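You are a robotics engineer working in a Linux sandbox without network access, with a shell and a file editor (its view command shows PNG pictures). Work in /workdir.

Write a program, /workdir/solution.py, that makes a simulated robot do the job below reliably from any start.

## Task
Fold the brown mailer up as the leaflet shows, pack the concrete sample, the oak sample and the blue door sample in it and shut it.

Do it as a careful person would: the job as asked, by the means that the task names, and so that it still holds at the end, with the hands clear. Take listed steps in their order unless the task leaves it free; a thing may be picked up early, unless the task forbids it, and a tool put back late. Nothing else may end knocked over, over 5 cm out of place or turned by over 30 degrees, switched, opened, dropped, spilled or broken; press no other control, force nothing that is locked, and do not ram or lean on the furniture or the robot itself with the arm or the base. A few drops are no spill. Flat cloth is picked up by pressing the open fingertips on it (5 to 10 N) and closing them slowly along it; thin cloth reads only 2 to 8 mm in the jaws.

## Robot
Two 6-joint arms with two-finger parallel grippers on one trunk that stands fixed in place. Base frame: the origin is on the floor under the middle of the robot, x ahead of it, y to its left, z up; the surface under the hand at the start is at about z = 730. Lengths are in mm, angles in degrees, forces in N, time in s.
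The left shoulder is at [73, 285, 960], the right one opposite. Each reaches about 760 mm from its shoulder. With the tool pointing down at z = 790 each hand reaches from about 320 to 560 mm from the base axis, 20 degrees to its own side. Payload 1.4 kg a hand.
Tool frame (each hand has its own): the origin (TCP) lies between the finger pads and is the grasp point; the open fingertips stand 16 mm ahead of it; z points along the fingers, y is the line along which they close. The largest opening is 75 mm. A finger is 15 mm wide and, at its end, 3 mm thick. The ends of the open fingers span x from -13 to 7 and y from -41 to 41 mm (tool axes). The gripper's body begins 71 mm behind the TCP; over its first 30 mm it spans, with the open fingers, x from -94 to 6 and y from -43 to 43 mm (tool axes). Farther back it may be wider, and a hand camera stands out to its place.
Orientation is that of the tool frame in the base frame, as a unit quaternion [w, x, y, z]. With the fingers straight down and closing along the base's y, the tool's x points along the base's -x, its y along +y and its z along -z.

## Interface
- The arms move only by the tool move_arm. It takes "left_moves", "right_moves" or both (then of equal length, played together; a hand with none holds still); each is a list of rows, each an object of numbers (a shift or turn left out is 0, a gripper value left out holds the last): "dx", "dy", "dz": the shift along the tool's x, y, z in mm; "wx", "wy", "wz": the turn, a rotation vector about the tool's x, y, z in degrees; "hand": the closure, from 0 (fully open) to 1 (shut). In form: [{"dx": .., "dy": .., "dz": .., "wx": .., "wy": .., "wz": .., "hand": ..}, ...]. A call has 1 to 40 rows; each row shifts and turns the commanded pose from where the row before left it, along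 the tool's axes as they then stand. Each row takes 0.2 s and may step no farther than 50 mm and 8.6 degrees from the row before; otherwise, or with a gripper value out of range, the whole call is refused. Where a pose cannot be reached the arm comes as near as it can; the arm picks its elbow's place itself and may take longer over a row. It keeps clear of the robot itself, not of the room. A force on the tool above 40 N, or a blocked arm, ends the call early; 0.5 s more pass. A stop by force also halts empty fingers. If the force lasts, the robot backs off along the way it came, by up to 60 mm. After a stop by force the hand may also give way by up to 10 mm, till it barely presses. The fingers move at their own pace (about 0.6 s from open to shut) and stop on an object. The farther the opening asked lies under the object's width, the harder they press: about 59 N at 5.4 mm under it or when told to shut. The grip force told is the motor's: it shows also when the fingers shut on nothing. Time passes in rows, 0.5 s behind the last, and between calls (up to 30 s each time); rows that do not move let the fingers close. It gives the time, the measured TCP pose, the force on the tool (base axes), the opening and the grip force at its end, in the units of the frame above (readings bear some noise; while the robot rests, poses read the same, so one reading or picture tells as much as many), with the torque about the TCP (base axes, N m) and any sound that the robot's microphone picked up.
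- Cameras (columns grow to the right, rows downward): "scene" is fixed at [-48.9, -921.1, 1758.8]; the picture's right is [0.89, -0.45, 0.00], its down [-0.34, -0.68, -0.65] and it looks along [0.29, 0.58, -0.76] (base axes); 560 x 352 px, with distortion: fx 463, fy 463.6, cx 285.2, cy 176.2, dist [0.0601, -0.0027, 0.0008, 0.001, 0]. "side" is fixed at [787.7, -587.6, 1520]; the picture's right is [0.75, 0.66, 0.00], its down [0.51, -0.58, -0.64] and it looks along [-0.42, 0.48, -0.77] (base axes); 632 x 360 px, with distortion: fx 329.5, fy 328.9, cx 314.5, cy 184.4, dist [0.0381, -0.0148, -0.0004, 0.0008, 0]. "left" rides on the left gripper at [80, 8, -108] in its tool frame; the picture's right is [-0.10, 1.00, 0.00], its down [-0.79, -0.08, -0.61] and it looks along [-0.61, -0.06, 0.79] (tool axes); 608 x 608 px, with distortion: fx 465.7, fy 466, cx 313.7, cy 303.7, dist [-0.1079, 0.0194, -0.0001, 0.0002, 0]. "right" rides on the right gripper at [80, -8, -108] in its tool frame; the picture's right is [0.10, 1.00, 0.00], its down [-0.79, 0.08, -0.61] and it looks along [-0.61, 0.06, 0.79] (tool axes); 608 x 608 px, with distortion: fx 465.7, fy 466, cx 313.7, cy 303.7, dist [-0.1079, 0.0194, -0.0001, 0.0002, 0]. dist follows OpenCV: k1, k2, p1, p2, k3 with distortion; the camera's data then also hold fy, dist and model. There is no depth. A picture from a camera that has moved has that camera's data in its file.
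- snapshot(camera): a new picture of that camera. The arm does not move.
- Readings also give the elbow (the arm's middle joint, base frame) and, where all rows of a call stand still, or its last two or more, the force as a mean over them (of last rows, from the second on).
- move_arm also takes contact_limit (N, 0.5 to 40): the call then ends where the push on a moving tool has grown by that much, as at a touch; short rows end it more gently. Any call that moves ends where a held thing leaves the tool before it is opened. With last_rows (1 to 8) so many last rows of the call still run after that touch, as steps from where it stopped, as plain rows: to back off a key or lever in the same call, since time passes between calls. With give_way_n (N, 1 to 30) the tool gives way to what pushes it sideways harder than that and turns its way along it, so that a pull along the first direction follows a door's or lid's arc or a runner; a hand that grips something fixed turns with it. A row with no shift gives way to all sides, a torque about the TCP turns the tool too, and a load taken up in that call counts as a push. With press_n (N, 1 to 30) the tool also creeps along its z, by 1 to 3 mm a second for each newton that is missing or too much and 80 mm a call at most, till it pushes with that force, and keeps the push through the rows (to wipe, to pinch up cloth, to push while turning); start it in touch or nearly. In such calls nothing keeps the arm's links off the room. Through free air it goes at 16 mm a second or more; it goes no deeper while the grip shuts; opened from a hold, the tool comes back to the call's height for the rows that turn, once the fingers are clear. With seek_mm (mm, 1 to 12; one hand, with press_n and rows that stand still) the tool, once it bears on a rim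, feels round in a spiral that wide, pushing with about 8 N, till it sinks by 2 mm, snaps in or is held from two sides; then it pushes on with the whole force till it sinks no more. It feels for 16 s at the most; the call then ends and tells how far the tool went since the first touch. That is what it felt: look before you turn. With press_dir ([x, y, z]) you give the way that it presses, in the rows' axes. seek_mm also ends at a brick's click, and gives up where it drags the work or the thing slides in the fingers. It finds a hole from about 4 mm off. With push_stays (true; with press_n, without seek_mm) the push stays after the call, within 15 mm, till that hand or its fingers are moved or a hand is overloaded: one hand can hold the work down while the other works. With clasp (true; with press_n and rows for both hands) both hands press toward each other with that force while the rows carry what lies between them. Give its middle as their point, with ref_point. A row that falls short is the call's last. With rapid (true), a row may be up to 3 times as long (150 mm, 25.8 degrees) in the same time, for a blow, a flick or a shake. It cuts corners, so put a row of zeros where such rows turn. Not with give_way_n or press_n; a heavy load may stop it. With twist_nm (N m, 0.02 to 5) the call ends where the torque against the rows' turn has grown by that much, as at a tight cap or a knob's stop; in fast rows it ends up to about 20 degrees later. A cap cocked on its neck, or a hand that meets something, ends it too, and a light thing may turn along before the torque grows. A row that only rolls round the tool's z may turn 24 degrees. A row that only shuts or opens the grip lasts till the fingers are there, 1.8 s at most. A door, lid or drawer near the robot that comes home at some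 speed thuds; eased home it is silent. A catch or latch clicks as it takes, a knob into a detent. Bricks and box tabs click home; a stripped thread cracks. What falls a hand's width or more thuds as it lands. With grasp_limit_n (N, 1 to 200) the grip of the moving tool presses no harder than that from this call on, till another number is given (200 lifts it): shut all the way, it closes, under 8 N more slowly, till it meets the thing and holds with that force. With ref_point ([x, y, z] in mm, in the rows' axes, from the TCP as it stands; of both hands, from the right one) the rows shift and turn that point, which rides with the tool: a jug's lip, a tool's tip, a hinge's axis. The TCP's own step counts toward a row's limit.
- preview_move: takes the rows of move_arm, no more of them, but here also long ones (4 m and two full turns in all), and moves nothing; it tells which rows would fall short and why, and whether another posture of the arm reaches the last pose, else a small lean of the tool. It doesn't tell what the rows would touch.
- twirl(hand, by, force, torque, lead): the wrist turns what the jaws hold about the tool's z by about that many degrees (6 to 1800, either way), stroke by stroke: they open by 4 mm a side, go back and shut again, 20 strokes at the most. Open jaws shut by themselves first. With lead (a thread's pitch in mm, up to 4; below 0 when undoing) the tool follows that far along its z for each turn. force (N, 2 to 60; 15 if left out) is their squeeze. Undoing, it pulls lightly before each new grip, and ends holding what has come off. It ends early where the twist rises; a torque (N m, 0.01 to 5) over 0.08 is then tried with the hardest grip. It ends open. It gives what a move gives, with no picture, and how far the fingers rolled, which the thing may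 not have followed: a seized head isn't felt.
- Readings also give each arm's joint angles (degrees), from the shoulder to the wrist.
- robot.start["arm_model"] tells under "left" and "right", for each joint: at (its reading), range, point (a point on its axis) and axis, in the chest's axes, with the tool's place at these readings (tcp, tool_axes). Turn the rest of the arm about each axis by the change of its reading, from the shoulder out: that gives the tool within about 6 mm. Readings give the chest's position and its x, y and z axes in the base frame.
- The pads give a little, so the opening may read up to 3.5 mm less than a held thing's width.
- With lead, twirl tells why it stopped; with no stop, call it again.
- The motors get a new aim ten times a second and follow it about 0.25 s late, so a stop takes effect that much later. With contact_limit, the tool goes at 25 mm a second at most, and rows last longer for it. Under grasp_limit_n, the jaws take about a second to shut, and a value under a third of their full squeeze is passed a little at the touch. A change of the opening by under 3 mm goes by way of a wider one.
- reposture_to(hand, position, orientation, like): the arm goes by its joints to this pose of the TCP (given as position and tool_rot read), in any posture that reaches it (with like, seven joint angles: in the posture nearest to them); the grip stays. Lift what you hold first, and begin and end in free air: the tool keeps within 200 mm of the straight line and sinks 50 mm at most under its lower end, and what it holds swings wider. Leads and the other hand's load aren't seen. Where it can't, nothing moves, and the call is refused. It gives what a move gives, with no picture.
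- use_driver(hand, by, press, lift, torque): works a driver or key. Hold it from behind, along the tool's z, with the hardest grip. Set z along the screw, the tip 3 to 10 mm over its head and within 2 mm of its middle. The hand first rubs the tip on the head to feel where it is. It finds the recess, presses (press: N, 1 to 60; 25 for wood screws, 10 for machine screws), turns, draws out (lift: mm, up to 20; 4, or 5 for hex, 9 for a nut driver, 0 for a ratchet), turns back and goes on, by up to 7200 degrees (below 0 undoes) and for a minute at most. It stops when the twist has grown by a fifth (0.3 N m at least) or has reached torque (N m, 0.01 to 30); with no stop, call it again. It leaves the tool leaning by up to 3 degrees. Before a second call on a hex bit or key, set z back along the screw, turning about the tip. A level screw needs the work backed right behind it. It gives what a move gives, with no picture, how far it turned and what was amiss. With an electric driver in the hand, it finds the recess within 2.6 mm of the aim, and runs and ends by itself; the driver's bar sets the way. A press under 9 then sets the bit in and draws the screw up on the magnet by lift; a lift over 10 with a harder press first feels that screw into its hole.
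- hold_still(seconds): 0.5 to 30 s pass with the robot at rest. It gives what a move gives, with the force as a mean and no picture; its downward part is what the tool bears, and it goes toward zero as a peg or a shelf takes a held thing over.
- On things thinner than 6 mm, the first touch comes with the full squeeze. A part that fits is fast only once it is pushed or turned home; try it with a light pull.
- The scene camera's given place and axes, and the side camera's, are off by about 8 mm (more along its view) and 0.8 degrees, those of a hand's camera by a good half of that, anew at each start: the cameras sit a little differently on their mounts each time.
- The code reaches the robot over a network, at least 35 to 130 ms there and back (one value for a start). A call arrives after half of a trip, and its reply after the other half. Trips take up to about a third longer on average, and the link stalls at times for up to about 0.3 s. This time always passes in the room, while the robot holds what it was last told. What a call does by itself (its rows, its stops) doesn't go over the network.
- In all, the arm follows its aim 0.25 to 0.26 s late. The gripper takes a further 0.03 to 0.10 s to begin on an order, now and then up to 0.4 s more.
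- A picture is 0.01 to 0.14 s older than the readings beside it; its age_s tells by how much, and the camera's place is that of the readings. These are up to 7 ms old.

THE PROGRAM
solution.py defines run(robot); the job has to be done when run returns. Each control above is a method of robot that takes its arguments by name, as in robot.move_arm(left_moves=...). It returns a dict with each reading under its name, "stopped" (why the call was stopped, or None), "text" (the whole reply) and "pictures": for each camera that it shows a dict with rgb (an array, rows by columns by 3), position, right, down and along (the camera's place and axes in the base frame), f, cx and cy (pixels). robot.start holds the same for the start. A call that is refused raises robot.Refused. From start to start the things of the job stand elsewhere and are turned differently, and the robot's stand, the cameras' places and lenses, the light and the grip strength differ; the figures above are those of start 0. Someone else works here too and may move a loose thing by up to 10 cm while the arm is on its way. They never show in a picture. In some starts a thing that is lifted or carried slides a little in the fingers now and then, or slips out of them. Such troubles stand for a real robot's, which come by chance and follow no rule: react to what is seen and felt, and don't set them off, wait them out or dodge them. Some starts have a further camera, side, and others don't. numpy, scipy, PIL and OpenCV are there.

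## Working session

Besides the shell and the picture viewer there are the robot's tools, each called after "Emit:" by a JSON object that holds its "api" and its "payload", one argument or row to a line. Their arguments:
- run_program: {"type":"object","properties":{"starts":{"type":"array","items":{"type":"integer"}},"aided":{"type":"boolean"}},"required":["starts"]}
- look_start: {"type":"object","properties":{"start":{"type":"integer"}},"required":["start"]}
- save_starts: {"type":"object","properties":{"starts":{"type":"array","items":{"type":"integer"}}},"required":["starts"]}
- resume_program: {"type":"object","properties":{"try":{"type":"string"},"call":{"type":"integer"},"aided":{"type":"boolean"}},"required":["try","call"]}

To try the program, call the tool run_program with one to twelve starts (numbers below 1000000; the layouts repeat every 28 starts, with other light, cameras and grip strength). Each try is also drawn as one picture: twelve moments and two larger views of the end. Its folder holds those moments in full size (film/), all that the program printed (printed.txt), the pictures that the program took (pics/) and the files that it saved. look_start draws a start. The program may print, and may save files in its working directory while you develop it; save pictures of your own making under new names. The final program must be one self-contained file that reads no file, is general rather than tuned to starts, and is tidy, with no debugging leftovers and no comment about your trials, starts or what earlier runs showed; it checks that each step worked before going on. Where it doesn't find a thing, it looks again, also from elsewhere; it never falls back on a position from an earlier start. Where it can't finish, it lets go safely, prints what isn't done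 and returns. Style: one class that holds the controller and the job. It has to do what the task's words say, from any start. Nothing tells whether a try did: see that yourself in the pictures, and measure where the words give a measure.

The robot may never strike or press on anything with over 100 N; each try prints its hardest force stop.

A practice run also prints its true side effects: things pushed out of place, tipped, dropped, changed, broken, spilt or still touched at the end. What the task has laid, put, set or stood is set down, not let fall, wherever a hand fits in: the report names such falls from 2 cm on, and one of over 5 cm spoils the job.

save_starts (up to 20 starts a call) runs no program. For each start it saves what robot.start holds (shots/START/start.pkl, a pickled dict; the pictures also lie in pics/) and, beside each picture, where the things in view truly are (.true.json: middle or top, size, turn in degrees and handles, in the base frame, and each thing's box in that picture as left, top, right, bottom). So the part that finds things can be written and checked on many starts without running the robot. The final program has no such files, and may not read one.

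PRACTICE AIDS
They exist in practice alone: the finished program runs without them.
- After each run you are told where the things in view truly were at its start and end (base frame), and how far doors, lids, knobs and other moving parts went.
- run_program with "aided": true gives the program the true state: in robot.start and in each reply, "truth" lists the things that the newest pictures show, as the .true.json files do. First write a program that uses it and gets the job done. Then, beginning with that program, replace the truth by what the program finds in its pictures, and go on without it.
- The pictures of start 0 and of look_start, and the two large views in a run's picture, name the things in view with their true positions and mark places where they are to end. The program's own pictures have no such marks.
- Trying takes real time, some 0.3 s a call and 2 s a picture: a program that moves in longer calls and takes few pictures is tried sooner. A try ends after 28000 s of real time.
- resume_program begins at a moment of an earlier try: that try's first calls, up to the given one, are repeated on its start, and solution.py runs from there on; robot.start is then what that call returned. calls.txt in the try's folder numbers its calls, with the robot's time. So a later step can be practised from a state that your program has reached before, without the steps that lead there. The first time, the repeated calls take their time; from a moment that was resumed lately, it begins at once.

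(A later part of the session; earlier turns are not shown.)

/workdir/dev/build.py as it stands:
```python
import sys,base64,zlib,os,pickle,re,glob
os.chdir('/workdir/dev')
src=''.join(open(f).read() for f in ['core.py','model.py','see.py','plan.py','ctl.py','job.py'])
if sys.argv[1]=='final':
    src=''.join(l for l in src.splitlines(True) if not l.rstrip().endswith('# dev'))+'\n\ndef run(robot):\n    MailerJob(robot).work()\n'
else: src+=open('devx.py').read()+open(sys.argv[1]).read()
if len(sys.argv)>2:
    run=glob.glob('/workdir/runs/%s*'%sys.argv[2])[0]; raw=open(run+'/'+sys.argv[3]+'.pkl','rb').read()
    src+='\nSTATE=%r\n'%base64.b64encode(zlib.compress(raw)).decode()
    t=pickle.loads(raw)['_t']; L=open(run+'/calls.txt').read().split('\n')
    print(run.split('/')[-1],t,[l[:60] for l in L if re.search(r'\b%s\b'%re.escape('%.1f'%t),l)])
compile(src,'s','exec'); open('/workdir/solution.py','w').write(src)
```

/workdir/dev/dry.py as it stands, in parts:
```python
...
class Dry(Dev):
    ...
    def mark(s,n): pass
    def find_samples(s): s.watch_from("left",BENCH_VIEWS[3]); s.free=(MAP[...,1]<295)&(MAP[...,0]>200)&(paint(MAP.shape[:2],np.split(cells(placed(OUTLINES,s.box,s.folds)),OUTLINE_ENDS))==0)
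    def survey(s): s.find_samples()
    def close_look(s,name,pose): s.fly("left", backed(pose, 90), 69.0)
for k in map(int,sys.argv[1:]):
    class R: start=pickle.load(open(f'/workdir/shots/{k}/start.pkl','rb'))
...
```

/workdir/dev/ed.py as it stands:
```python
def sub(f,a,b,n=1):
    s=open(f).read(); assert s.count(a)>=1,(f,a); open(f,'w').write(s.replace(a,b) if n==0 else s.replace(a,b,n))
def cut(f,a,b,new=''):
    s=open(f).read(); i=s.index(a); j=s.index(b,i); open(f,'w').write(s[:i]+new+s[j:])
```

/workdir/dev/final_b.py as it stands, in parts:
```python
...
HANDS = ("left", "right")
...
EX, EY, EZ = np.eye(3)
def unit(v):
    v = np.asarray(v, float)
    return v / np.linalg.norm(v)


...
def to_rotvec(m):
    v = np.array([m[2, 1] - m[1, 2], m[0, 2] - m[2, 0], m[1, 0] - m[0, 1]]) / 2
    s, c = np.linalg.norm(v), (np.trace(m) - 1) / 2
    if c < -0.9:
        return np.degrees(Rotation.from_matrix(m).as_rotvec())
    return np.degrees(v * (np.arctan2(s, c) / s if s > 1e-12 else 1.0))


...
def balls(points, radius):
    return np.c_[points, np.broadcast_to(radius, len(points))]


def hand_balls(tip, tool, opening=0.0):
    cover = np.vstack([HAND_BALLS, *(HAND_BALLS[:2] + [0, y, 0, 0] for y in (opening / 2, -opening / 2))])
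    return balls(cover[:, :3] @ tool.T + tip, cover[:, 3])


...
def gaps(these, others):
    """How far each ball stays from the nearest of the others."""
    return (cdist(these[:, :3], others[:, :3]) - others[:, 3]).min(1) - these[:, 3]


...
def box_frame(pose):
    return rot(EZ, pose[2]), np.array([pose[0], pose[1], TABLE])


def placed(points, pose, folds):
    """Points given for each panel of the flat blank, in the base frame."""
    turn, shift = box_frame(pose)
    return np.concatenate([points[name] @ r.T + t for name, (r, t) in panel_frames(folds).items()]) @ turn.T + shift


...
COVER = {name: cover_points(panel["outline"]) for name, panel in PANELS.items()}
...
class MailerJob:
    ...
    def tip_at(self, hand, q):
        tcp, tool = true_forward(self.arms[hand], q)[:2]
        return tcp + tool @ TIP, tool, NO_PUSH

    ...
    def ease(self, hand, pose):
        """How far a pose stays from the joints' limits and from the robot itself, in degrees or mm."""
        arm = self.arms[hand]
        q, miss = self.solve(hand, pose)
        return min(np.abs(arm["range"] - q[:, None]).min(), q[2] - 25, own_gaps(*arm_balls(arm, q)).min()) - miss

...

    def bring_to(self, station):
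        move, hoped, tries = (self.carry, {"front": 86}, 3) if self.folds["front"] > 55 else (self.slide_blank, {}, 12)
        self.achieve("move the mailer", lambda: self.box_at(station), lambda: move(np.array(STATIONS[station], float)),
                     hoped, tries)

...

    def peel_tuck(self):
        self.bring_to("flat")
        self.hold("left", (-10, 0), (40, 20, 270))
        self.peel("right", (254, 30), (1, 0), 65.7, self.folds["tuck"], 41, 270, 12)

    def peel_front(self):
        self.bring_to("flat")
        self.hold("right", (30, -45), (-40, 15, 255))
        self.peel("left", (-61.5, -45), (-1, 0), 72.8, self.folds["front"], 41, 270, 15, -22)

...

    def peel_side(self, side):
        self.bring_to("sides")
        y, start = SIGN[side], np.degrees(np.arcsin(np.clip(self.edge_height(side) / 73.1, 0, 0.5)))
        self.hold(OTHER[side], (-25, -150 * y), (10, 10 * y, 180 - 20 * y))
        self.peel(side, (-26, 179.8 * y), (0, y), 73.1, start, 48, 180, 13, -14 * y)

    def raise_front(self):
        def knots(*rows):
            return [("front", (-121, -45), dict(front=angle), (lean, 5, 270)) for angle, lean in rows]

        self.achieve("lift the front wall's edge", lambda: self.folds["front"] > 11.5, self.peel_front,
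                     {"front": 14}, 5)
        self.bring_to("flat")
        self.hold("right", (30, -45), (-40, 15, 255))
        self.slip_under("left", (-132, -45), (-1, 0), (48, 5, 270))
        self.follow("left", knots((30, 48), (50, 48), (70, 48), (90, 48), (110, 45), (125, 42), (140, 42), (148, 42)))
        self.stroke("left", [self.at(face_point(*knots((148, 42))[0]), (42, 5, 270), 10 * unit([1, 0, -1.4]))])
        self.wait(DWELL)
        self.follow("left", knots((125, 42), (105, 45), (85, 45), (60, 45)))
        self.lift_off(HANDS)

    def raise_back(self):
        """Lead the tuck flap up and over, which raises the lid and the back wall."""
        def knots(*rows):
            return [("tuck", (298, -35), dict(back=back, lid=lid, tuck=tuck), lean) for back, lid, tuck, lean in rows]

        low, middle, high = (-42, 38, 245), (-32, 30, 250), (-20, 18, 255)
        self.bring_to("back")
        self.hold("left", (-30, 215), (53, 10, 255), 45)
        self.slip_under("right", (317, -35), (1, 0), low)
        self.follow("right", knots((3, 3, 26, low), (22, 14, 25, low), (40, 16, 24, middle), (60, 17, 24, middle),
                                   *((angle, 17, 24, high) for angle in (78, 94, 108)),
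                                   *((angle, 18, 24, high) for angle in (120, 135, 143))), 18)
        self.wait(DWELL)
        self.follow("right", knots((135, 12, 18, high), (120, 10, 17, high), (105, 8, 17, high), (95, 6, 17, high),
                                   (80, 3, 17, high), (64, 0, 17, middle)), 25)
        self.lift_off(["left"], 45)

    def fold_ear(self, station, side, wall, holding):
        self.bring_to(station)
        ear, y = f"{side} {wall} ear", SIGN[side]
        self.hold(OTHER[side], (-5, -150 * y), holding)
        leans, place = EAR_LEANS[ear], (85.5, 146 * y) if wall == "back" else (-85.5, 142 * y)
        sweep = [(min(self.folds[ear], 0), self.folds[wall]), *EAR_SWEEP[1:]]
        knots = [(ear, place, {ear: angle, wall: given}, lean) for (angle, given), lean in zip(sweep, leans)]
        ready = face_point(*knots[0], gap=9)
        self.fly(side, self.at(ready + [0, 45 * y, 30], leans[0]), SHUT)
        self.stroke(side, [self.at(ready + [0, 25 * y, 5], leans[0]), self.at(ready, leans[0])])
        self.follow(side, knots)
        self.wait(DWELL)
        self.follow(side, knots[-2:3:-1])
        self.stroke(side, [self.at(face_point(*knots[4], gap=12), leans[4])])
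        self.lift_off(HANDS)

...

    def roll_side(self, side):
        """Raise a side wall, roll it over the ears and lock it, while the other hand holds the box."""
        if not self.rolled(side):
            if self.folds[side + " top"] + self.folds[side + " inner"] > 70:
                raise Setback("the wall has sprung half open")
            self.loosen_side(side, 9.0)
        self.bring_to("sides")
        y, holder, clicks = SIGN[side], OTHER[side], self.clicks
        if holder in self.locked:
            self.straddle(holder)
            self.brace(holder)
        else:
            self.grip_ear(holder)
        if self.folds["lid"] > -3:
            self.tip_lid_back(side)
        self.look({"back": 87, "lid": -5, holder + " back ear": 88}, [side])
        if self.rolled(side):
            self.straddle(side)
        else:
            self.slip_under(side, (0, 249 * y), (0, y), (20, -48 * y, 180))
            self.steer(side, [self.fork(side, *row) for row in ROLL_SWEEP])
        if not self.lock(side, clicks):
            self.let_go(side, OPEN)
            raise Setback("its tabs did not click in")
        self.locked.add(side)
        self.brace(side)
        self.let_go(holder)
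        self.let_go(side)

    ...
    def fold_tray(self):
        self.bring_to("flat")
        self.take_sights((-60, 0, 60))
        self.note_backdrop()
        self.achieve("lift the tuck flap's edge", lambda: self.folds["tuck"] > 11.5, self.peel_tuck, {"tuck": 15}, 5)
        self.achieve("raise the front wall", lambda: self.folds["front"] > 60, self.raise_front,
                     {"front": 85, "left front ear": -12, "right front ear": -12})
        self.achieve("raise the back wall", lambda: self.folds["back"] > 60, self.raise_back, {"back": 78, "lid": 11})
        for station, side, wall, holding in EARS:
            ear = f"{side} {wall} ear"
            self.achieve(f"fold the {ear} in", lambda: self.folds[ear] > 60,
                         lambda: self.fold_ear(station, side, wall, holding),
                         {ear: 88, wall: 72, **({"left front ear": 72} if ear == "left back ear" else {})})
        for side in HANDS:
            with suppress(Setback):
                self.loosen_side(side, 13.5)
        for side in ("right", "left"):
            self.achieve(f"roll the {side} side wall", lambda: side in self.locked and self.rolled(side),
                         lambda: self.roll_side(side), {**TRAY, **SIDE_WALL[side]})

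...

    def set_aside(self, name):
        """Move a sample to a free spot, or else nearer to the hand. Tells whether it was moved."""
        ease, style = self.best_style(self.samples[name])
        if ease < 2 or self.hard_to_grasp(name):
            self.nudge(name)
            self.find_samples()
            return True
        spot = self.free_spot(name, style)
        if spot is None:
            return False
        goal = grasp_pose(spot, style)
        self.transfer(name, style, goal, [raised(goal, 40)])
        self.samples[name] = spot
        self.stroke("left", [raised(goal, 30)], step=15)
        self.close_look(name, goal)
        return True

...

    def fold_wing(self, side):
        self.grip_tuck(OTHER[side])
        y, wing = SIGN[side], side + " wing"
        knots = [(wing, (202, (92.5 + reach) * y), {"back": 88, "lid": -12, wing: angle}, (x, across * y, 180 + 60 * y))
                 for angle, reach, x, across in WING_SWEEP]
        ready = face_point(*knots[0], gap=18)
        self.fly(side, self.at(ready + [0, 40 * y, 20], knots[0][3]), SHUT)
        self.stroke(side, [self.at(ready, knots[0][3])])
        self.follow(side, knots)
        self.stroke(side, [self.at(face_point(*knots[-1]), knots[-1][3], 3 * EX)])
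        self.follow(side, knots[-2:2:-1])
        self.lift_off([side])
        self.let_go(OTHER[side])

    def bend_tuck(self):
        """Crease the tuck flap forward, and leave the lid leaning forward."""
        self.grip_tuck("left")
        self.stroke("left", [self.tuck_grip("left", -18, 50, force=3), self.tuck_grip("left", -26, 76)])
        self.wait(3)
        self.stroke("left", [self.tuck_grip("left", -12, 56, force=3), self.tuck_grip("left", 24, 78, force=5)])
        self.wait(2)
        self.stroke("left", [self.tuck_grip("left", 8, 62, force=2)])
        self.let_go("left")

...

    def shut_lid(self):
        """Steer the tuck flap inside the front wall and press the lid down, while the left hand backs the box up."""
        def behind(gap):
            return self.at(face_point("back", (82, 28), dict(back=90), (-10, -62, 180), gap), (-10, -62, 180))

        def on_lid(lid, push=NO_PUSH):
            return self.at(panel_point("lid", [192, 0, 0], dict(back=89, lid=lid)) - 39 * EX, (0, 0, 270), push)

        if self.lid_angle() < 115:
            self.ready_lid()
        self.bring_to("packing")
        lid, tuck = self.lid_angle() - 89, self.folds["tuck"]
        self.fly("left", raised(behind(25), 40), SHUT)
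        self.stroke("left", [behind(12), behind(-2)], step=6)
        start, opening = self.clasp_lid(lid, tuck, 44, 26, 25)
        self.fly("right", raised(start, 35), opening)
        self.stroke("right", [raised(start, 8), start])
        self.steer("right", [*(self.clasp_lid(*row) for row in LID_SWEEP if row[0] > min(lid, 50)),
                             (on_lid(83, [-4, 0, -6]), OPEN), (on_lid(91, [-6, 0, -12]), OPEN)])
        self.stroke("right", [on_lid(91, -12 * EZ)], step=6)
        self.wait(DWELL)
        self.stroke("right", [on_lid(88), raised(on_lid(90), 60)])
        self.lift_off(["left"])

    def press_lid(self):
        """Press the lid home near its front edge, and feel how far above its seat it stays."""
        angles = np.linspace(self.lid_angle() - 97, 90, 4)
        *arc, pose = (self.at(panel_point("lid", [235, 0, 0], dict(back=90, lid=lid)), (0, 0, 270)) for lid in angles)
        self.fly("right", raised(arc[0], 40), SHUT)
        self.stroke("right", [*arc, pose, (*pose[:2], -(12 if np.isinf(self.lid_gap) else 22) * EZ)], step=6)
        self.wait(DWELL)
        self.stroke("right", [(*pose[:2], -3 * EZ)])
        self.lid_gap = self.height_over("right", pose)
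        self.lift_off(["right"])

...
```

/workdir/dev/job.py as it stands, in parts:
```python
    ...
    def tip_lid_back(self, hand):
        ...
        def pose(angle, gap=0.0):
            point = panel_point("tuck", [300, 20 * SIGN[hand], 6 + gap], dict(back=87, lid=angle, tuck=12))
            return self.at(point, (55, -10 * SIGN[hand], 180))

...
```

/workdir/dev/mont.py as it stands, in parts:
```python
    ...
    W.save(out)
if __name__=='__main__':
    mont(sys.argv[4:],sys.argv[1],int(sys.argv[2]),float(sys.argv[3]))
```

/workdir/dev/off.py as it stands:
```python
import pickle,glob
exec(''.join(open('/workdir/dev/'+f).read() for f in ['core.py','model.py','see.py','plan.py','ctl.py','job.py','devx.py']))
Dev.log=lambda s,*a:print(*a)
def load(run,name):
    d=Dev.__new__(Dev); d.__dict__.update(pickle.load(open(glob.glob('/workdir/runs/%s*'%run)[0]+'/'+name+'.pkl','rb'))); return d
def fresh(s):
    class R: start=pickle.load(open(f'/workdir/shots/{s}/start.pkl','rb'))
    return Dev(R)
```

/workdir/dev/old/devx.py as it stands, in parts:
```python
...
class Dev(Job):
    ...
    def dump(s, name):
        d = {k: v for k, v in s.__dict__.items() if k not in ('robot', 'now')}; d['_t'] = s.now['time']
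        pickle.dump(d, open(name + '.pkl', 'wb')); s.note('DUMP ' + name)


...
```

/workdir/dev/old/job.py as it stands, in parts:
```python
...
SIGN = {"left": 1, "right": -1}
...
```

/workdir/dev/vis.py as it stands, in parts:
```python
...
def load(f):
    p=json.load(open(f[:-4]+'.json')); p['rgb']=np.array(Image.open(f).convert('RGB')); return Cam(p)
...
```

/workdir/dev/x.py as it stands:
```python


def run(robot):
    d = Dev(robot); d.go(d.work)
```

View /tmp/a.png

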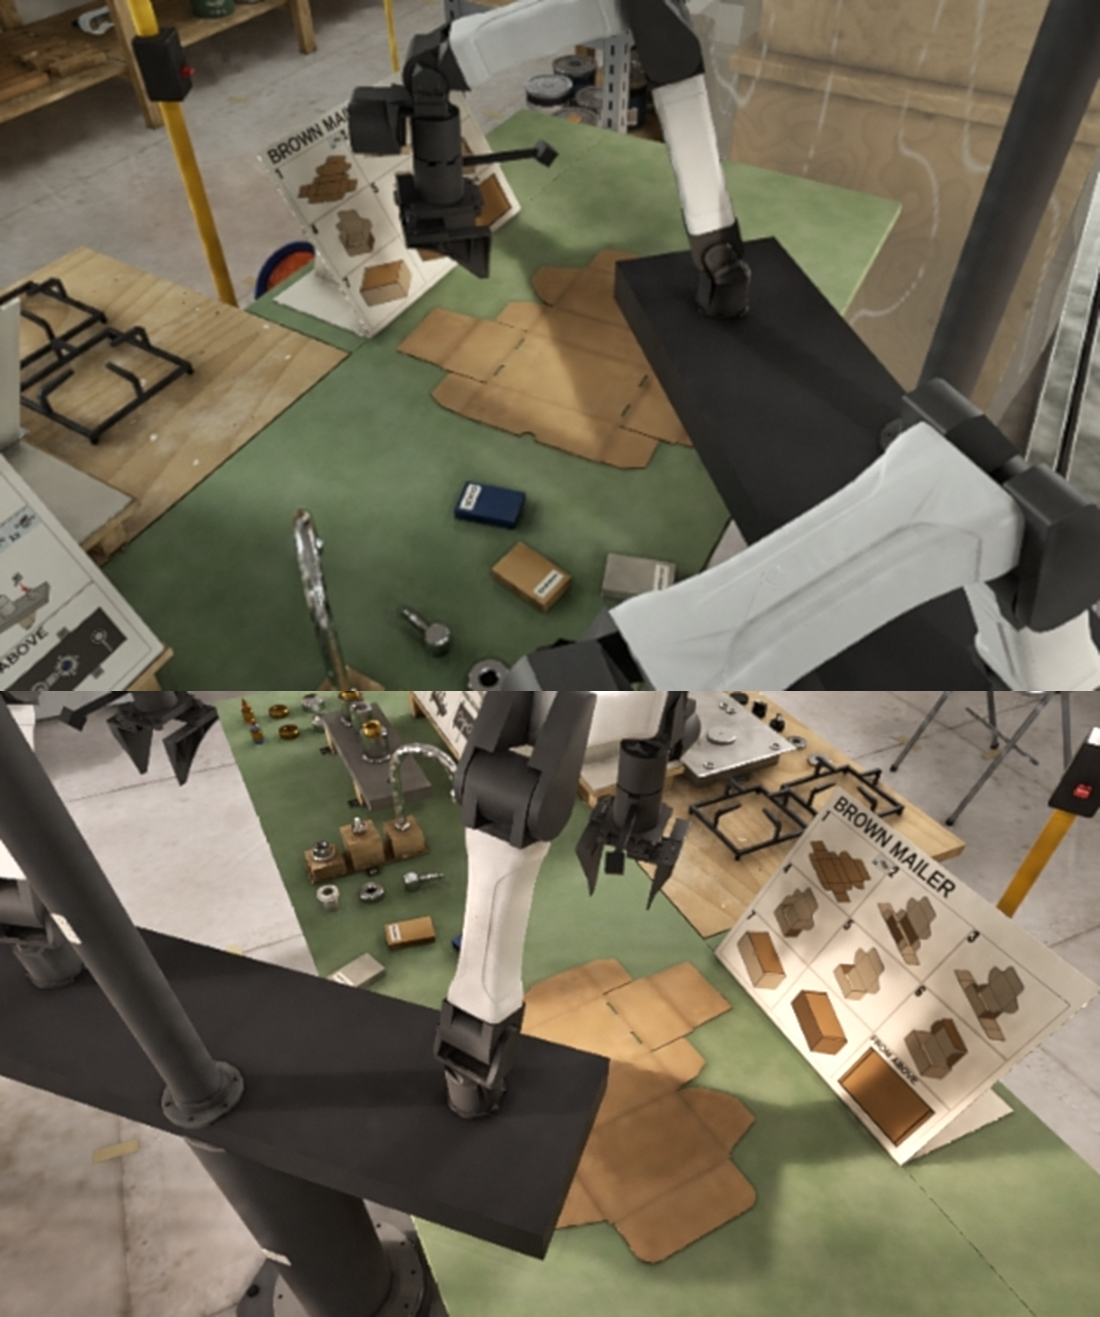

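```bash
cd /workdir/dev; for f in core model see plan ctl job; do cp $f.py ${f}_v8.py; done
python - <<'E'
from ed import *
sub('job.py','[300, 20 * SIGN[hand], 6 + gap]','[300, 38 * SIGN[hand], 6 + gap]')
E
python build.py x.py
python - <<'E'
import json,glob
for s in (20,8,17,23):
  seen={}
  for f in glob.glob(f'/workdir/shots/{s}/pics/*.true.json'):
    j=json.load(open(f))
    for t in (j if isinstance(j,list) else j.get('things',j)):
        if not t['name'].startswith('brown mailer '): seen[t['name']]={k:v for k,v in t.items() if k not in('name','box')}
  if s in(20,8):
    for k,v in seen.items(): print(s,k,v)
E
python -c "
import pickle;s=pickle.load(open('/workdir/shots/20/start.pkl','rb'));print(s['arm_model']['left'])"; cat see.py | sed -n 1,140p
```

```text
20 brown mailer {'centre': [250.0, -352.0, 731.0], 'size': [206.0, 123.0, 3.0], 'yaw': 139.0, 'tilt': 0, 'foot_top_z': [730.0, 733.0]}
20 concrete sample {'centre': [272.0, 1.0, 738.0], 'size': [48.0, 75.0, 16.0], 'yaw': -116.0, 'tilt': 0, 'foot_top_z': [730.0, 746.0]}
20 oak sample {'centre': [385.0, -35.0, 738.0], 'size': [48.0, 75.0, 16.0], 'yaw': -144.0, 'tilt': 0, 'foot_top_z': [730.0, 746.0]}
20 blue door sample {'centre': [409.0, -147.0, 738.0], 'size': [48.0, 75.0, 16.0], 'yaw': 61.0, 'tilt': 0, 'foot_top_z': [730.0, 746.0]}
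20 soap pump flange {'centre': [491.0, 180.0, 760.0], 'size': [40.0, 40.0, 44.0], 'yaw': -135.0, 'tilt': 0, 'foot_top_z': [738.0, 782.0]}
20 spout bush {'centre': [407.0, 124.0, 747.0], 'size': [34.0, 34.0, 35.0], 'yaw': -135.0, 'tilt': 0, 'foot_top_z': [730.0, 765.0]}
20 soap pump {'centre': [541.0, 131.0, 778.0], 'size': [25.0, 25.0, 79.0], 'yaw': -135.0, 'tilt': 0, 'foot_top_z': [738.0, 817.0]}
8 brown mailer {'centre': [473.0, -187.0, 731.0], 'size': [206.0, 123.0, 3.0], 'yaw': -122.0, 'tilt': 0, 'foot_top_z': [730.0, 733.0]}
8 concrete sample {'centre': [351.0, 5.0, 738.0], 'size': [48.0, 75.0, 16.0], 'yaw': 77.0, 'tilt': 0, 'foot_top_z': [730.0, 746.0]}
8 oak sample {'centre': [605.0, 169.0, 738.0], 'size': [48.0, 75.0, 16.0], 'yaw': -105.0, 'tilt': 0, 'foot_top_z': [730.0, 746.0]}
8 blue door sample {'centre': [443.0, 97.0, 738.0], 'size': [48.0, 75.0, 16.0], 'yaw': 97.0, 'tilt': 0, 'foot_top_z': [730.0, 746.0]}
8 soap pump flange {'centre': [370.0, 425.0, 760.0], 'size': [40.0, 40.0, 44.0], 'yaw': -90.0, 'tilt': 0, 'foot_top_z': [738.0, 782.0]}
8 soap pump {'centre': [440.0, 425.0, 778.0], 'size': [25.0, 25.0, 79.0], 'yaw': -90.0, 'tilt': 0, 'foot_top_z': [738.0, 817.0]}
8 spout bush {'centre': [350.0, 325.0, 747.0], 'size': [34.0, 34.0, 35.0], 'yaw': -90.0, 'tilt': 0, 'foot_top_z': [730.0, 765.0]}
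8 spout trim ring {'centre': [420.0, 325.0, 736.0], 'size': [42.0, 42.0, 13.0], 'yaw': -90.0, 'tilt': 0, 'foot_top_z': [730.0, 743.0]}
8 swivel spout {'centre': [559.0, 387.0, 842.0], 'size': [25.0, 134.0, 216.0], 'yaw': 50.0, 'tilt': 2, 'foot_top_z': [731.0, 952.0]}
8 soap nozzle {'centre': [511.0, 311.0, 742.0], 'size': [25.0, 68.0, 24.0], 'yaw': 80.0, 'tilt': 0, 'foot_top_z': [730.0, 754.0]}
{'at': [-10.08, 27.65, 0.0, 79.37, 72.93, 90.43, -9.96], 'range': [[-148.0, 173.0], [-88.0, 118.0], [0.0, 0.0], [2.0, 175.0], [-88.0, 88.0], [2.0, 178.0], [-118.0, 118.0]], 'point': [[60.0, 300.0, -40.9], [79.7, 303.5, 0.0], [79.7, 303.5, 0.0], [200.3, 324.9, 233.8], [448.3, 369.0, 219.5], [487.2, 376.0, 145.5], [448.3, 369.3, 110.2]], 'axis': [[0.0, 0.0, -1.0], [-0.1751, 0.9846, 0.0], [0.0, 0.0, 0.0], [-0.1751, 0.9846, 0.0], [-0.1751, 0.9846, 0.0], [0.9846, 0.1751, 0.0007], [0.0006, -0.0074, 1.0]], 'slides': [False, False, False, False, False, False, False], 'tcp': [404.2, 370.2, -20.8], 'tool_axes': [[-1.0, -0.0021, 0.0006], [-0.0021, 1.0, 0.0074], [-0.0006, 0.0074, -1.0]]}
# ---- seeing
def ramp(value, zero, one):
    return np.clip((value - zero) / (one - zero), 0, 1)


def read_colours(cam):
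    """Add to a picture how much each pixel looks like the green mat, like card, like grey and like blue."""
    rgb = cv2.GaussianBlur(cam["rgb"].astype(np.float32), (0, 0), 0.7)
    level = np.log(rgb + 8)
    red, blue = level[..., 0] - level[..., 1], level[..., 2] - level[..., 1]
    green = (red < -0.06) & (blue < -0.05) & (rgb[..., 1] > 35)
    usual = [np.median(v[green]) for v in (red, blue, rgb[..., 1])] if green.sum() > 2000 else (-0.11, -0.24, 90)
    red, blue, light = red - usual[0], blue - usual[1], rgb[..., 1] / usual[2]
    mat = ramp(red + 0.6 * blue, 0.15, 0.10) * ramp(blue, 0.16, 0.10)
    card, deep = ramp(red - blue, 0.17, 0.25) * (1 - mat), ramp(blue - red, 0.24, 0.34)
    return dict(cam, mat=mat, card=card, blue=deep, grey=(1 - mat) * (1 - card) * (1 - deep) * ramp(light, 0.5, 0.7),
                redness=rgb[..., 0] - 0.75 * rgb[..., 1])


def paint(shape, polygons):
    mask = np.zeros(shape, np.uint8)
    for polygon in polygons:
        cv2.fillPoly(mask, [np.rint(np.clip(polygon, -3000, 3000) * 8).astype(np.int32)], 1, shift=3)
    return mask


def grow(mask, radius):
    return cv2.dilate(mask, cv2.getStructuringElement(cv2.MORPH_ELLIPSE, (2 * radius + 1,) * 2))


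def box_mask(cam, outlines):
    return paint(cam["mat"].shape, np.split(project(cam, outlines), OUTLINE_ENDS))


def sample_mask(cam, pose, grown=(0, 0)):
    corners = project(cam, sample_corners(pose, grown)).astype(np.float32)
    return paint(cam["mat"].shape, [cv2.convexHull(corners)[:, 0]])


# A map of the table: its cells' size and their middles in the base frame.
CELL = 5.0
MAP = np.stack(np.meshgrid(np.arange(-100, 1000, CELL), np.arange(-800, 650, CELL)), -1)


def cells(points):
    return (np.asarray(points)[..., :2] - MAP[0, 0]) / CELL


def chart(cam, layer, z=TABLE):
    """A layer of a picture, laid on the map."""
    pixels = project(cam, np.dstack([MAP, np.full(MAP.shape[:2], z)])).astype(np.float32)
    return cv2.remap(layer.astype(np.float32), pixels[..., 0], pixels[..., 1], cv2.INTER_LINEAR)


def stencil(polygons, heading, radius):
    turn = rot(EZ, heading)[:2, :2]
    return paint((2 * radius + 1,) * 2, [polygon[:, :2] @ turn.T / CELL + radius for polygon in polygons])


def match(layer, mask):
    return cv2.filter2D(layer, -1, mask / np.float32(mask.sum()), borderType=cv2.BORDER_CONSTANT)


def search_blank(cams, headings, bias):
    """The pose in which the flat blank covers the most card amid the most mat, and how well it does, up to 2."""
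    layer = sum(chart(cam, cam["card"] - cam["mat"]) for cam in cams) / len(cams)
    found = []
    for heading in headings:
        inside = stencil(OUTLINES.values(), heading, 76)
        score = match(layer, inside) - match(layer, grow(inside, 7) - inside) + bias
        found.append((score.max(), *MAP.reshape(-1, 2)[score.argmax()], heading))
    best = max(found)
    return np.array(best[1:]), best[0]


def find_edges(cam, pixel, normal, reach):
    """Where the picture passes from card to mat along each normal, and whether it does."""
    offsets = np.arange(-reach - 4, reach + 4.01, 0.5)
    line = pixel[:, None] + normal[:, None] * offsets[None, :, None]
    card, mat, red = (map_coordinates(cam[layer], [line[..., 1], line[..., 0]], order=1, cval=np.nan)
                      for layer in ("card", "mat", "redness"))
    drop = red[:, 6:-10] - red[:, 10:-6]
    drop = np.where((card[:, :-16] > 0.5) & (mat[:, 16:] > 0.3) & np.isfinite(drop), drop, 0)
    offsets = offsets[8:-8]
    best = np.argmax(drop * np.exp(-0.5 * (offsets / reach) ** 2), 1)
    rows = np.arange(len(best))
    found = (drop[rows, best] > 5) & (best > 0) & (best < len(offsets) - 1)
    best = np.clip(best, 1, len(offsets) - 2)
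    before, peak, after = drop[rows, best - 1], drop[rows, best], drop[rows, best + 1]
    fine = np.clip(0.5 * (before - after) / np.minimum(before - 2 * peak + after, -1e-6), -0.5, 0.5)
    return pixel + normal * (offsets[best] + 0.5 * fine)[:, None], found


def edge_normals(cam, points, ahead):
    pixel = project(cam, points)
    along = project(cam, ahead) - pixel
    return pixel, along[:, ::-1] * [-1, 1] / np.maximum(np.linalg.norm(along, axis=1), 1e-9)[:, None]


def jacobian(function, x, step=0.01):
    value = function(x)
    return value, np.column_stack([(function(x + d) - value) / step for d in np.eye(len(x)) * step])


def robust_fit(miss, x, spread, scale):
    """Least squares that gives outliers little say and holds x near zero. Gives x and the information on it."""
    prior = np.diag((2 * scale / spread) ** 2)
    for _ in range(3):
        error, jac = jacobian(miss, x)
        weight = 1 / (1 + (error / scale) ** 2)
        information = jac.T @ (jac * weight[:, None])
        x = x - np.linalg.solve(information + prior, jac.T @ (weight * error) + prior @ x)
    return x, information


def climb(score, x, steps, scales):
    """Raise a score by trying steps of falling size along each axis."""
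    x, best = np.array(x, float), score(x)
    for scale in scales:
        for _ in range(12):
            start = best
            for step in np.diag(steps)[steps > 0] * scale:
                for trial in (x + step, x - step):
                    value = score(trial)
                    if value > best:
                        x, best = trial, value
                        break
            if best == start:
                break
    return x, best


def place_camera(cam, pose, spread):
    """Fit a camera's place to the flat blank lying at a pose. Gives the camera, its information and the match."""
    turn, shift = box_frame(pose)
    near = -0.25 * (np.linalg.norm(MAP - pose[:2], axis=2) / 100) ** 2
    seems = search_blank([cam], pose[2] + np.arange(-8, 9, 2), near)[0]
    cam = moved(cam, np.r_[0, 0, pose[2] - seems[2], (pose - seems)[:2], 0], box_frame(seems)[1])
    points, outward = RIM @ turn.T + shift, RIM_NORMALS @ turn.T
    x = np.zeros(6)
```

```bash
cd /workdir/dev; cat > st20.py <<'E'
src=open('dry.py').read()
exec(src[:src.index('for k in map')])
import traceback
OPS={}
def record():
    oldp=Dry.play
    def play(s,paths,openings=None,carrying=False,**o):
        names=[x.name for x in traceback.extract_stack()]
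        if not {'bring_to','look','prepare','find_samples','grasp','set_aside'}&set(names):
            step='put_in' if {'put_in','spread'}&set(names) else ('raise the front wall' if 'raise_front' in names and 'peel_front' not in names else s.step)
            for n,l in (('peel_tuck','tuck'),('peel_front','pfront'),('raise_back','back'),('bend_tuck','bend'),('shut_lid','shut'),('press_lid','shut')):
                if n in names: step=l
            f=sys._getframe()
            while f:
                if f.f_code.co_name in('fold_ear','peel_side','roll_side','fold_wing'): step=f.f_code.co_name+' '+f.f_locals['side']+' '+(f.f_locals['wall'] if f.f_code.co_name=='fold_ear' else ''); break
                f=f.f_back
            op=OPS.setdefault(step,dict(box=s.box.copy(),folds=dict(s.folds),poses=[])); R,t=box_frame(s.box)
            for h,p in paths.items():
                for q in (p[-1:] if 'fly' in names else p):
                    tip,tool,_=s.tip_at(h,q); tip,tool=R.T@(tip-t),R.T@tool
                    if step=='put_in' and abs(tip[1])>60: continue
                    if all(hh!=h or np.linalg.norm(a-tip)+2.5*np.linalg.norm(to_rotvec(b.T@tool))>22 for hh,a,b in op['poses']): op['poses'].append((h,tip,tool))
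        oldp(s,paths,openings,carrying,**o)
    Dry.play=play
    sys.argv=['','25']; exec(src[src.index('for k in map'):],globals()); Dry.play=oldp
    pickle.dump(OPS,open('ops.pkl','wb'))
U,V,O=unit([1,-1,0]),unit([1,1,0]),np.array([407,124,730.])
def tb(u,v,z,r): return [*(O+u*U+v*V+z*EZ),r]
OBS=np.array([tb(0,0,17,22),tb(70,0,0,23),tb(140,-5,8,17),tb(160,-12,8,15),tb(185,-18,8,14),tb(20,100,20,40),tb(90,100,25,40),tb(90,100,70,20),tb(160,100,25,40),
   *[tb(160,100,z,15) for z in range(60,180,20)],*[tb(160+u,100-0.8*u,z,14) for u,z in((10,190),(30,208),(50,210),(75,195),(92,165),(95,140))]])
def evaluate(d,op,box,early=None):
    R,t=box_frame(box); card=placed(COVER,box,op['folds'])
    room=gaps(balls(card,0),OBS).min()
    uv=(card-O)@np.array([U,V]).T
    room=min(room,np.max([505-uv[:,0],uv[:,1]+330],0).min())
    if early is not None and room<early[0]: return room,99,-99
    P=[(h,R@a+t,R@b) for h,a,b in op['poses']]
    B=np.vstack([hand_balls(a,b,40) for h,a,b in P]); hr=gaps(B,OBS).min()
    uv=(B[:,:3]-O)@np.array([U,V]).T; hr=min(hr,(np.max([505-uv[:,0]+0.4*(B[:,2]-730),uv[:,1]+330],0)-B[:,3]).min())
    hr=min(hr,min([(a-O)@U+62 for h,a,b in P if a[2]<745]+[99]))
    if early is not None and hr<early[1]: return room,hr,-99
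    e=99
    for i,(h,a,b) in enumerate(P):
        e=min(e,d.ease(h,(a,b)))
        if early is not None and e<early[2]: op['poses'].insert(0,op['poses'].pop(i)); return room,hr,-99
    return room,hr,e
if __name__=='__main__':
    part=int(sys.argv[1])
    if part<0: record(); [print(k,v['box'],len(v['poses']),np.round(evaluate(fresh(20),v,v['box']))) for k,v in OPS.items()]; sys.exit()
    OPS=pickle.load(open('ops.pkl','rb')); d=fresh(20); out={}
    for k,op in list(OPS.items())[part::2]:
        e0=evaluate(d,op,op['box'])[2]; res=[]
        for x,y,th in product(range(280,521,20),range(-320,-19,20),range(-70,41,10)):
            box=np.array([x,y,op['box'][2]+th]); r=evaluate(d,op,box,(5,5,min(e0,3)-4))
            if r[2]>-99: res.append((*box,*r))
        out[k]=np.array(res); print(k,round(e0),len(res),flush=True); pickle.dump(out,open('st20_%d.pkl'%part,'wb'))
E
python st20.py -1; (OMP_NUM_THREADS=1 nohup python st20.py 0 > s0.txt 2>&1 &) ; (OMP_NUM_THREADS=1 nohup python st20.py 1 > s1.txt 2>&1 &); sleep 240; cat s0.txt s1.txt
```

```text
start 25
aside blue [454.  40.  11.] 56 (0, 28, 0) [456. 210. -13.] aside oak [318.  38. -32.] 30 (0, 14, 0) [552. 190. -13.] s3/21 s19/19 s17/17 The mailer is folded, packed and shut.
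778 s sim 8 s cpu
tuck [392. -90. -97.] 16 [-9. 14. 43.]
pfront [392. -90. -97.] 19 [-9. 61. 23.]
raise the front wall [392. -90. -97.] 17 [-12. -11.  23.]
back [410. -65. -70.] 32 [-10. -55.  25.]
fold_ear right back [ 440. -100.  -29.] 21 [-16. -43.   8.]
fold_ear left front [ 440. -100.  -29.] 17 [-16.  -6.  27.]
fold_ear right front [ 440. -100.   27.] 17 [-0. 11. 26.]
fold_ear left back [ 440. -100.   27.] 26 [ -0. -27.   4.]
peel_side left  [ 430. -130.    0.] 17 [-19. -15.  33.]
peel_side right  [ 430. -130.    0.] 17 [-18.  18.  56.]
roll_side right  [ 430. -130.    0.] 43 [-18.  16.  27.]
roll_side left  [ 430. -130.    0.] 31 [-18. -16.  27.]
put_in [385. -40.   0.] 15 [-9. 65. 41.]
fold_wing left  [385. -40.   0.] 19 [-9. 57. 19.]
fold_wing right  [385. -40.   0.] 19 [-9. 99.  8.]
bend [385. -40.   0.] 17 [-9. 99. 16.]
shut [385. -40.   0.] 19 [ -9. -38.  23.]
tuck 43 103
raise the front wall 23 24
fold_ear right back 8 19
fold_ear right front 26 169
peel_side left  33 58
roll_side right  27 0
put_in 41 374
fold_wing right  8 127
shut 23 300
pfront 23 40
back 25 0
fold_ear left front 27 36
fold_ear left back 4 4
peel_side right  56 148
roll_side left  27 14
fold_wing left  19 280
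bend 16 332
```

```bash
cd /workdir/dev; cat > c.py <<'E'
__name__='x'
exec(open('st20.py').read())
out={**pickle.load(open('st20_0.pkl','rb')),**pickle.load(open('st20_1.pkl','rb'))}
for k,r in out.items():
    if len(r):
        sc=np.minimum(np.minimum(r[:,3],r[:,4])/2,r[:,5]); print(k,*[np.round(x).astype(int) for x in r[np.argsort(-sc)[:5]]])
OPS=pickle.load(open('ops.pkl','rb')); d=fresh(20)
for k in ('back','roll_side right '):
  for hands in (HANDS,('right',)):
    op=dict(OPS[k]); op['poses']=[p for p in op['poses'] if p[0] in hands]; res=[]
    for x,y,th in product(range(320,521,20),range(-300,-59,20),range(-50,41,10)):
        box=np.array([x,y,op['box'][2]+th]); r=evaluate(d,op,box,(0,-15,-12))
        if r[2]>-99: res.append((*box,*r))
    r=np.array(res); sc=np.minimum(np.minimum(r[:,3],r[:,4])/2,r[:,5]); print(k,hands,*[np.round(x).astype(int) for x in r[np.argsort(-sc)[:6]]])
E
python c.py
```

```text
tuck [ 360 -200 -107   67   74   32] [ 360 -180 -107   55   73   32] [ 380 -200 -107   52   60   44] [ 360 -220 -107   52   60   32] [ 400 -200 -117   64   60   26]
raise the front wall [ 360 -200  -87   25   53   12] [ 360 -180  -87   27   35   12] [ 380 -200  -97   34   24   12] [ 380 -220  -97   20   38   12] [ 400 -200  -97   20   20   31]
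fold_ear right back [ 320 -160   -9   19   37    6] [ 360 -260  -29   24   27    5] [ 340 -200  -19   11   24    5] [ 300 -120    1   35    9    5] [ 340 -220  -19   18   37    4]
fold_ear right front [ 360 -160   17   52   66   26] [ 360 -200    7   50   59   24] [ 360 -220    7   58   73   24] [ 360 -240    7   47   88   24] [ 360 -180   17   61   75   24]
peel_side left  [ 380 -200   10   44   80   18] [ 360 -220    0   35   86   20] [ 460 -120   40   34   50   17] [ 420 -180   20   32   74   16] [ 340 -180    0   33   59   16]
put_in [ 320 -140  -70  109   99   50] [ 340 -140  -60  100   99   50] [ 320 -120  -70   94   99   50] [ 340 -140  -70   92   99   45] [ 320 -160  -70  120   99   44]
fold_wing right  [300 -20 -10  38  99  16] [300 -40 -10  56  99  16] [320 -40 -10  39  99  16] [320 -20 -10  32  99  18] [360 -60 -20  32  99  16]
shut [ 280 -220  -10  184   57   28] [ 340 -240   20  175   54   27] [ 280 -200    0  181   53   28] [ 320 -260    0  178   57   26] [ 300 -200   10  174   52   27]
pfront [ 420 -180 -127   44   50   13] [ 420 -160 -117   25   55   20] [ 420 -160 -127   29   40   12] [ 400 -160 -107   23   88   16] [ 400 -180 -107   42   99    9]
fold_ear left front [ 340 -260  -29   34   63   18] [ 320 -200  -19   28   78   10] [ 360 -260  -29   24   56   10] [ 360 -260  -19   22   83    9] [ 340 -220  -19   18   76   10]
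fold_ear left back [ 440 -220   27    8    6    4] [ 380 -260    7   19    9    0] [ 380 -240    7   33    7    0] [ 380 -220    7   41   10    0]
peel_side right  [ 360 -240    0   54   94   31] [ 360 -260    0   48   80   31] [ 380 -200   10   46   79   31] [ 380 -240    0   45   80   45] [ 380 -220   10   42   69   31]
roll_side left  [ 480 -160   30   17   17   15] [ 440 -180   20   25   12   24] [ 400 -280    0   49   19    5] [ 440 -200   20   33   10   24] [ 440 -220   20   43    9   11]
fold_wing left  [ 380 -100    0   46   40   20] [340 -60   0  39  72  20] [320 -60   0  57  79  19] [340 -80   0  51  68  19] [360 -80   0  38  57  21]
bend [320 -60 -20  49  99  25] [320 -80 -30  71  99  24] [340 -80 -30  54  99  24] [ 300 -120  -40  113   99   23] [ 320 -100  -30   82   99   23]Traceback (most recent call last):
  File "/workdir/dev/c.py", line 14, in <module>
    r=np.array(res); sc=np.minimum(np.minimum(r[:,3],r[:,4])/2,r[:,5]); print(k,hands,*[np.round(x).astype(int) for x in r[np.argsort(-sc)[:6]]])
                                              ~^^^^^
IndexError: too many indices for array: array is 1-dimensional, but 2 were indexed
```

```bash
cd /workdir/dev; cat > c.py <<'E'
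__name__='x'
exec(open('st20.py').read())
OPS=pickle.load(open('ops.pkl','rb')); d=fresh(20)
for k,hands in (('back',('right',)),('roll_side right ',HANDS),('roll_side right ',('right',)),('roll_side right ',('left',))):
    op=dict(OPS[k]); op['poses']=[p for p in op['poses'] if p[0] in hands]; res=[]
    for x,y,th in product(range(300,521,20),range(-300,-59,20),range(-50,51,10)):
        box=np.array([x,y,op['box'][2]+th]); r=evaluate(d,op,box,(0,-15,-6))
        if r[2]>-99: res.append((*box,*r))
    if not res: print(k,hands,None); continue
    r=np.array(res); sc=np.minimum(np.minimum(r[:,3],r[:,4])/2,r[:,5]); print(k,hands,*[np.round(x).astype(int) for x in r[np.argsort(-sc)[:8]]],flush=True)
E
timeout 570 python c.py
```

```text
back ('right',) [ 460 -140 -100   36   45   37] [ 460 -120 -100   34   59   37] [ 380 -140  -90   34   39   18] [ 440 -120 -100   38   73   17] [ 440 -160 -100   36   45   17] [ 440 -140 -100   51   59   17] [ 480 -120 -100   31   44   37] [ 400 -140  -90   38   25   33]
roll_side right  ('left', 'right') [400 -80  20   1  22  -1] [ 400 -240  -10    1    1   -4] [ 400 -100   20    6    8   -5] [ 380 -160   10    9   -2   -5] [ 400 -200    0    5  -12   10]
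roll_side right  ('right',) [ 520 -220  -40   48   95   18] [ 520 -240  -40   60   81   18] [ 520 -260  -40   45   67   18] [ 520 -200  -40   32   99   18] [ 520 -280  -40   31   53   18] [360 -60  20  25  61  15] [ 480 -280  -30   22   21   17] [ 500 -260  -30   28   21   34]
roll_side right  ('left',) [ 300 -240  -40   49   99   25] [ 420 -140   30   43   85   20] [ 300 -220  -50   37   99   26] [ 300 -220  -40   34   99   36] [ 320 -240  -40   36   99   17] [ 420 -120   30   33   71   23] [ 420 -180   20   31   89   26] [ 320 -240  -30   30   99   24]
```

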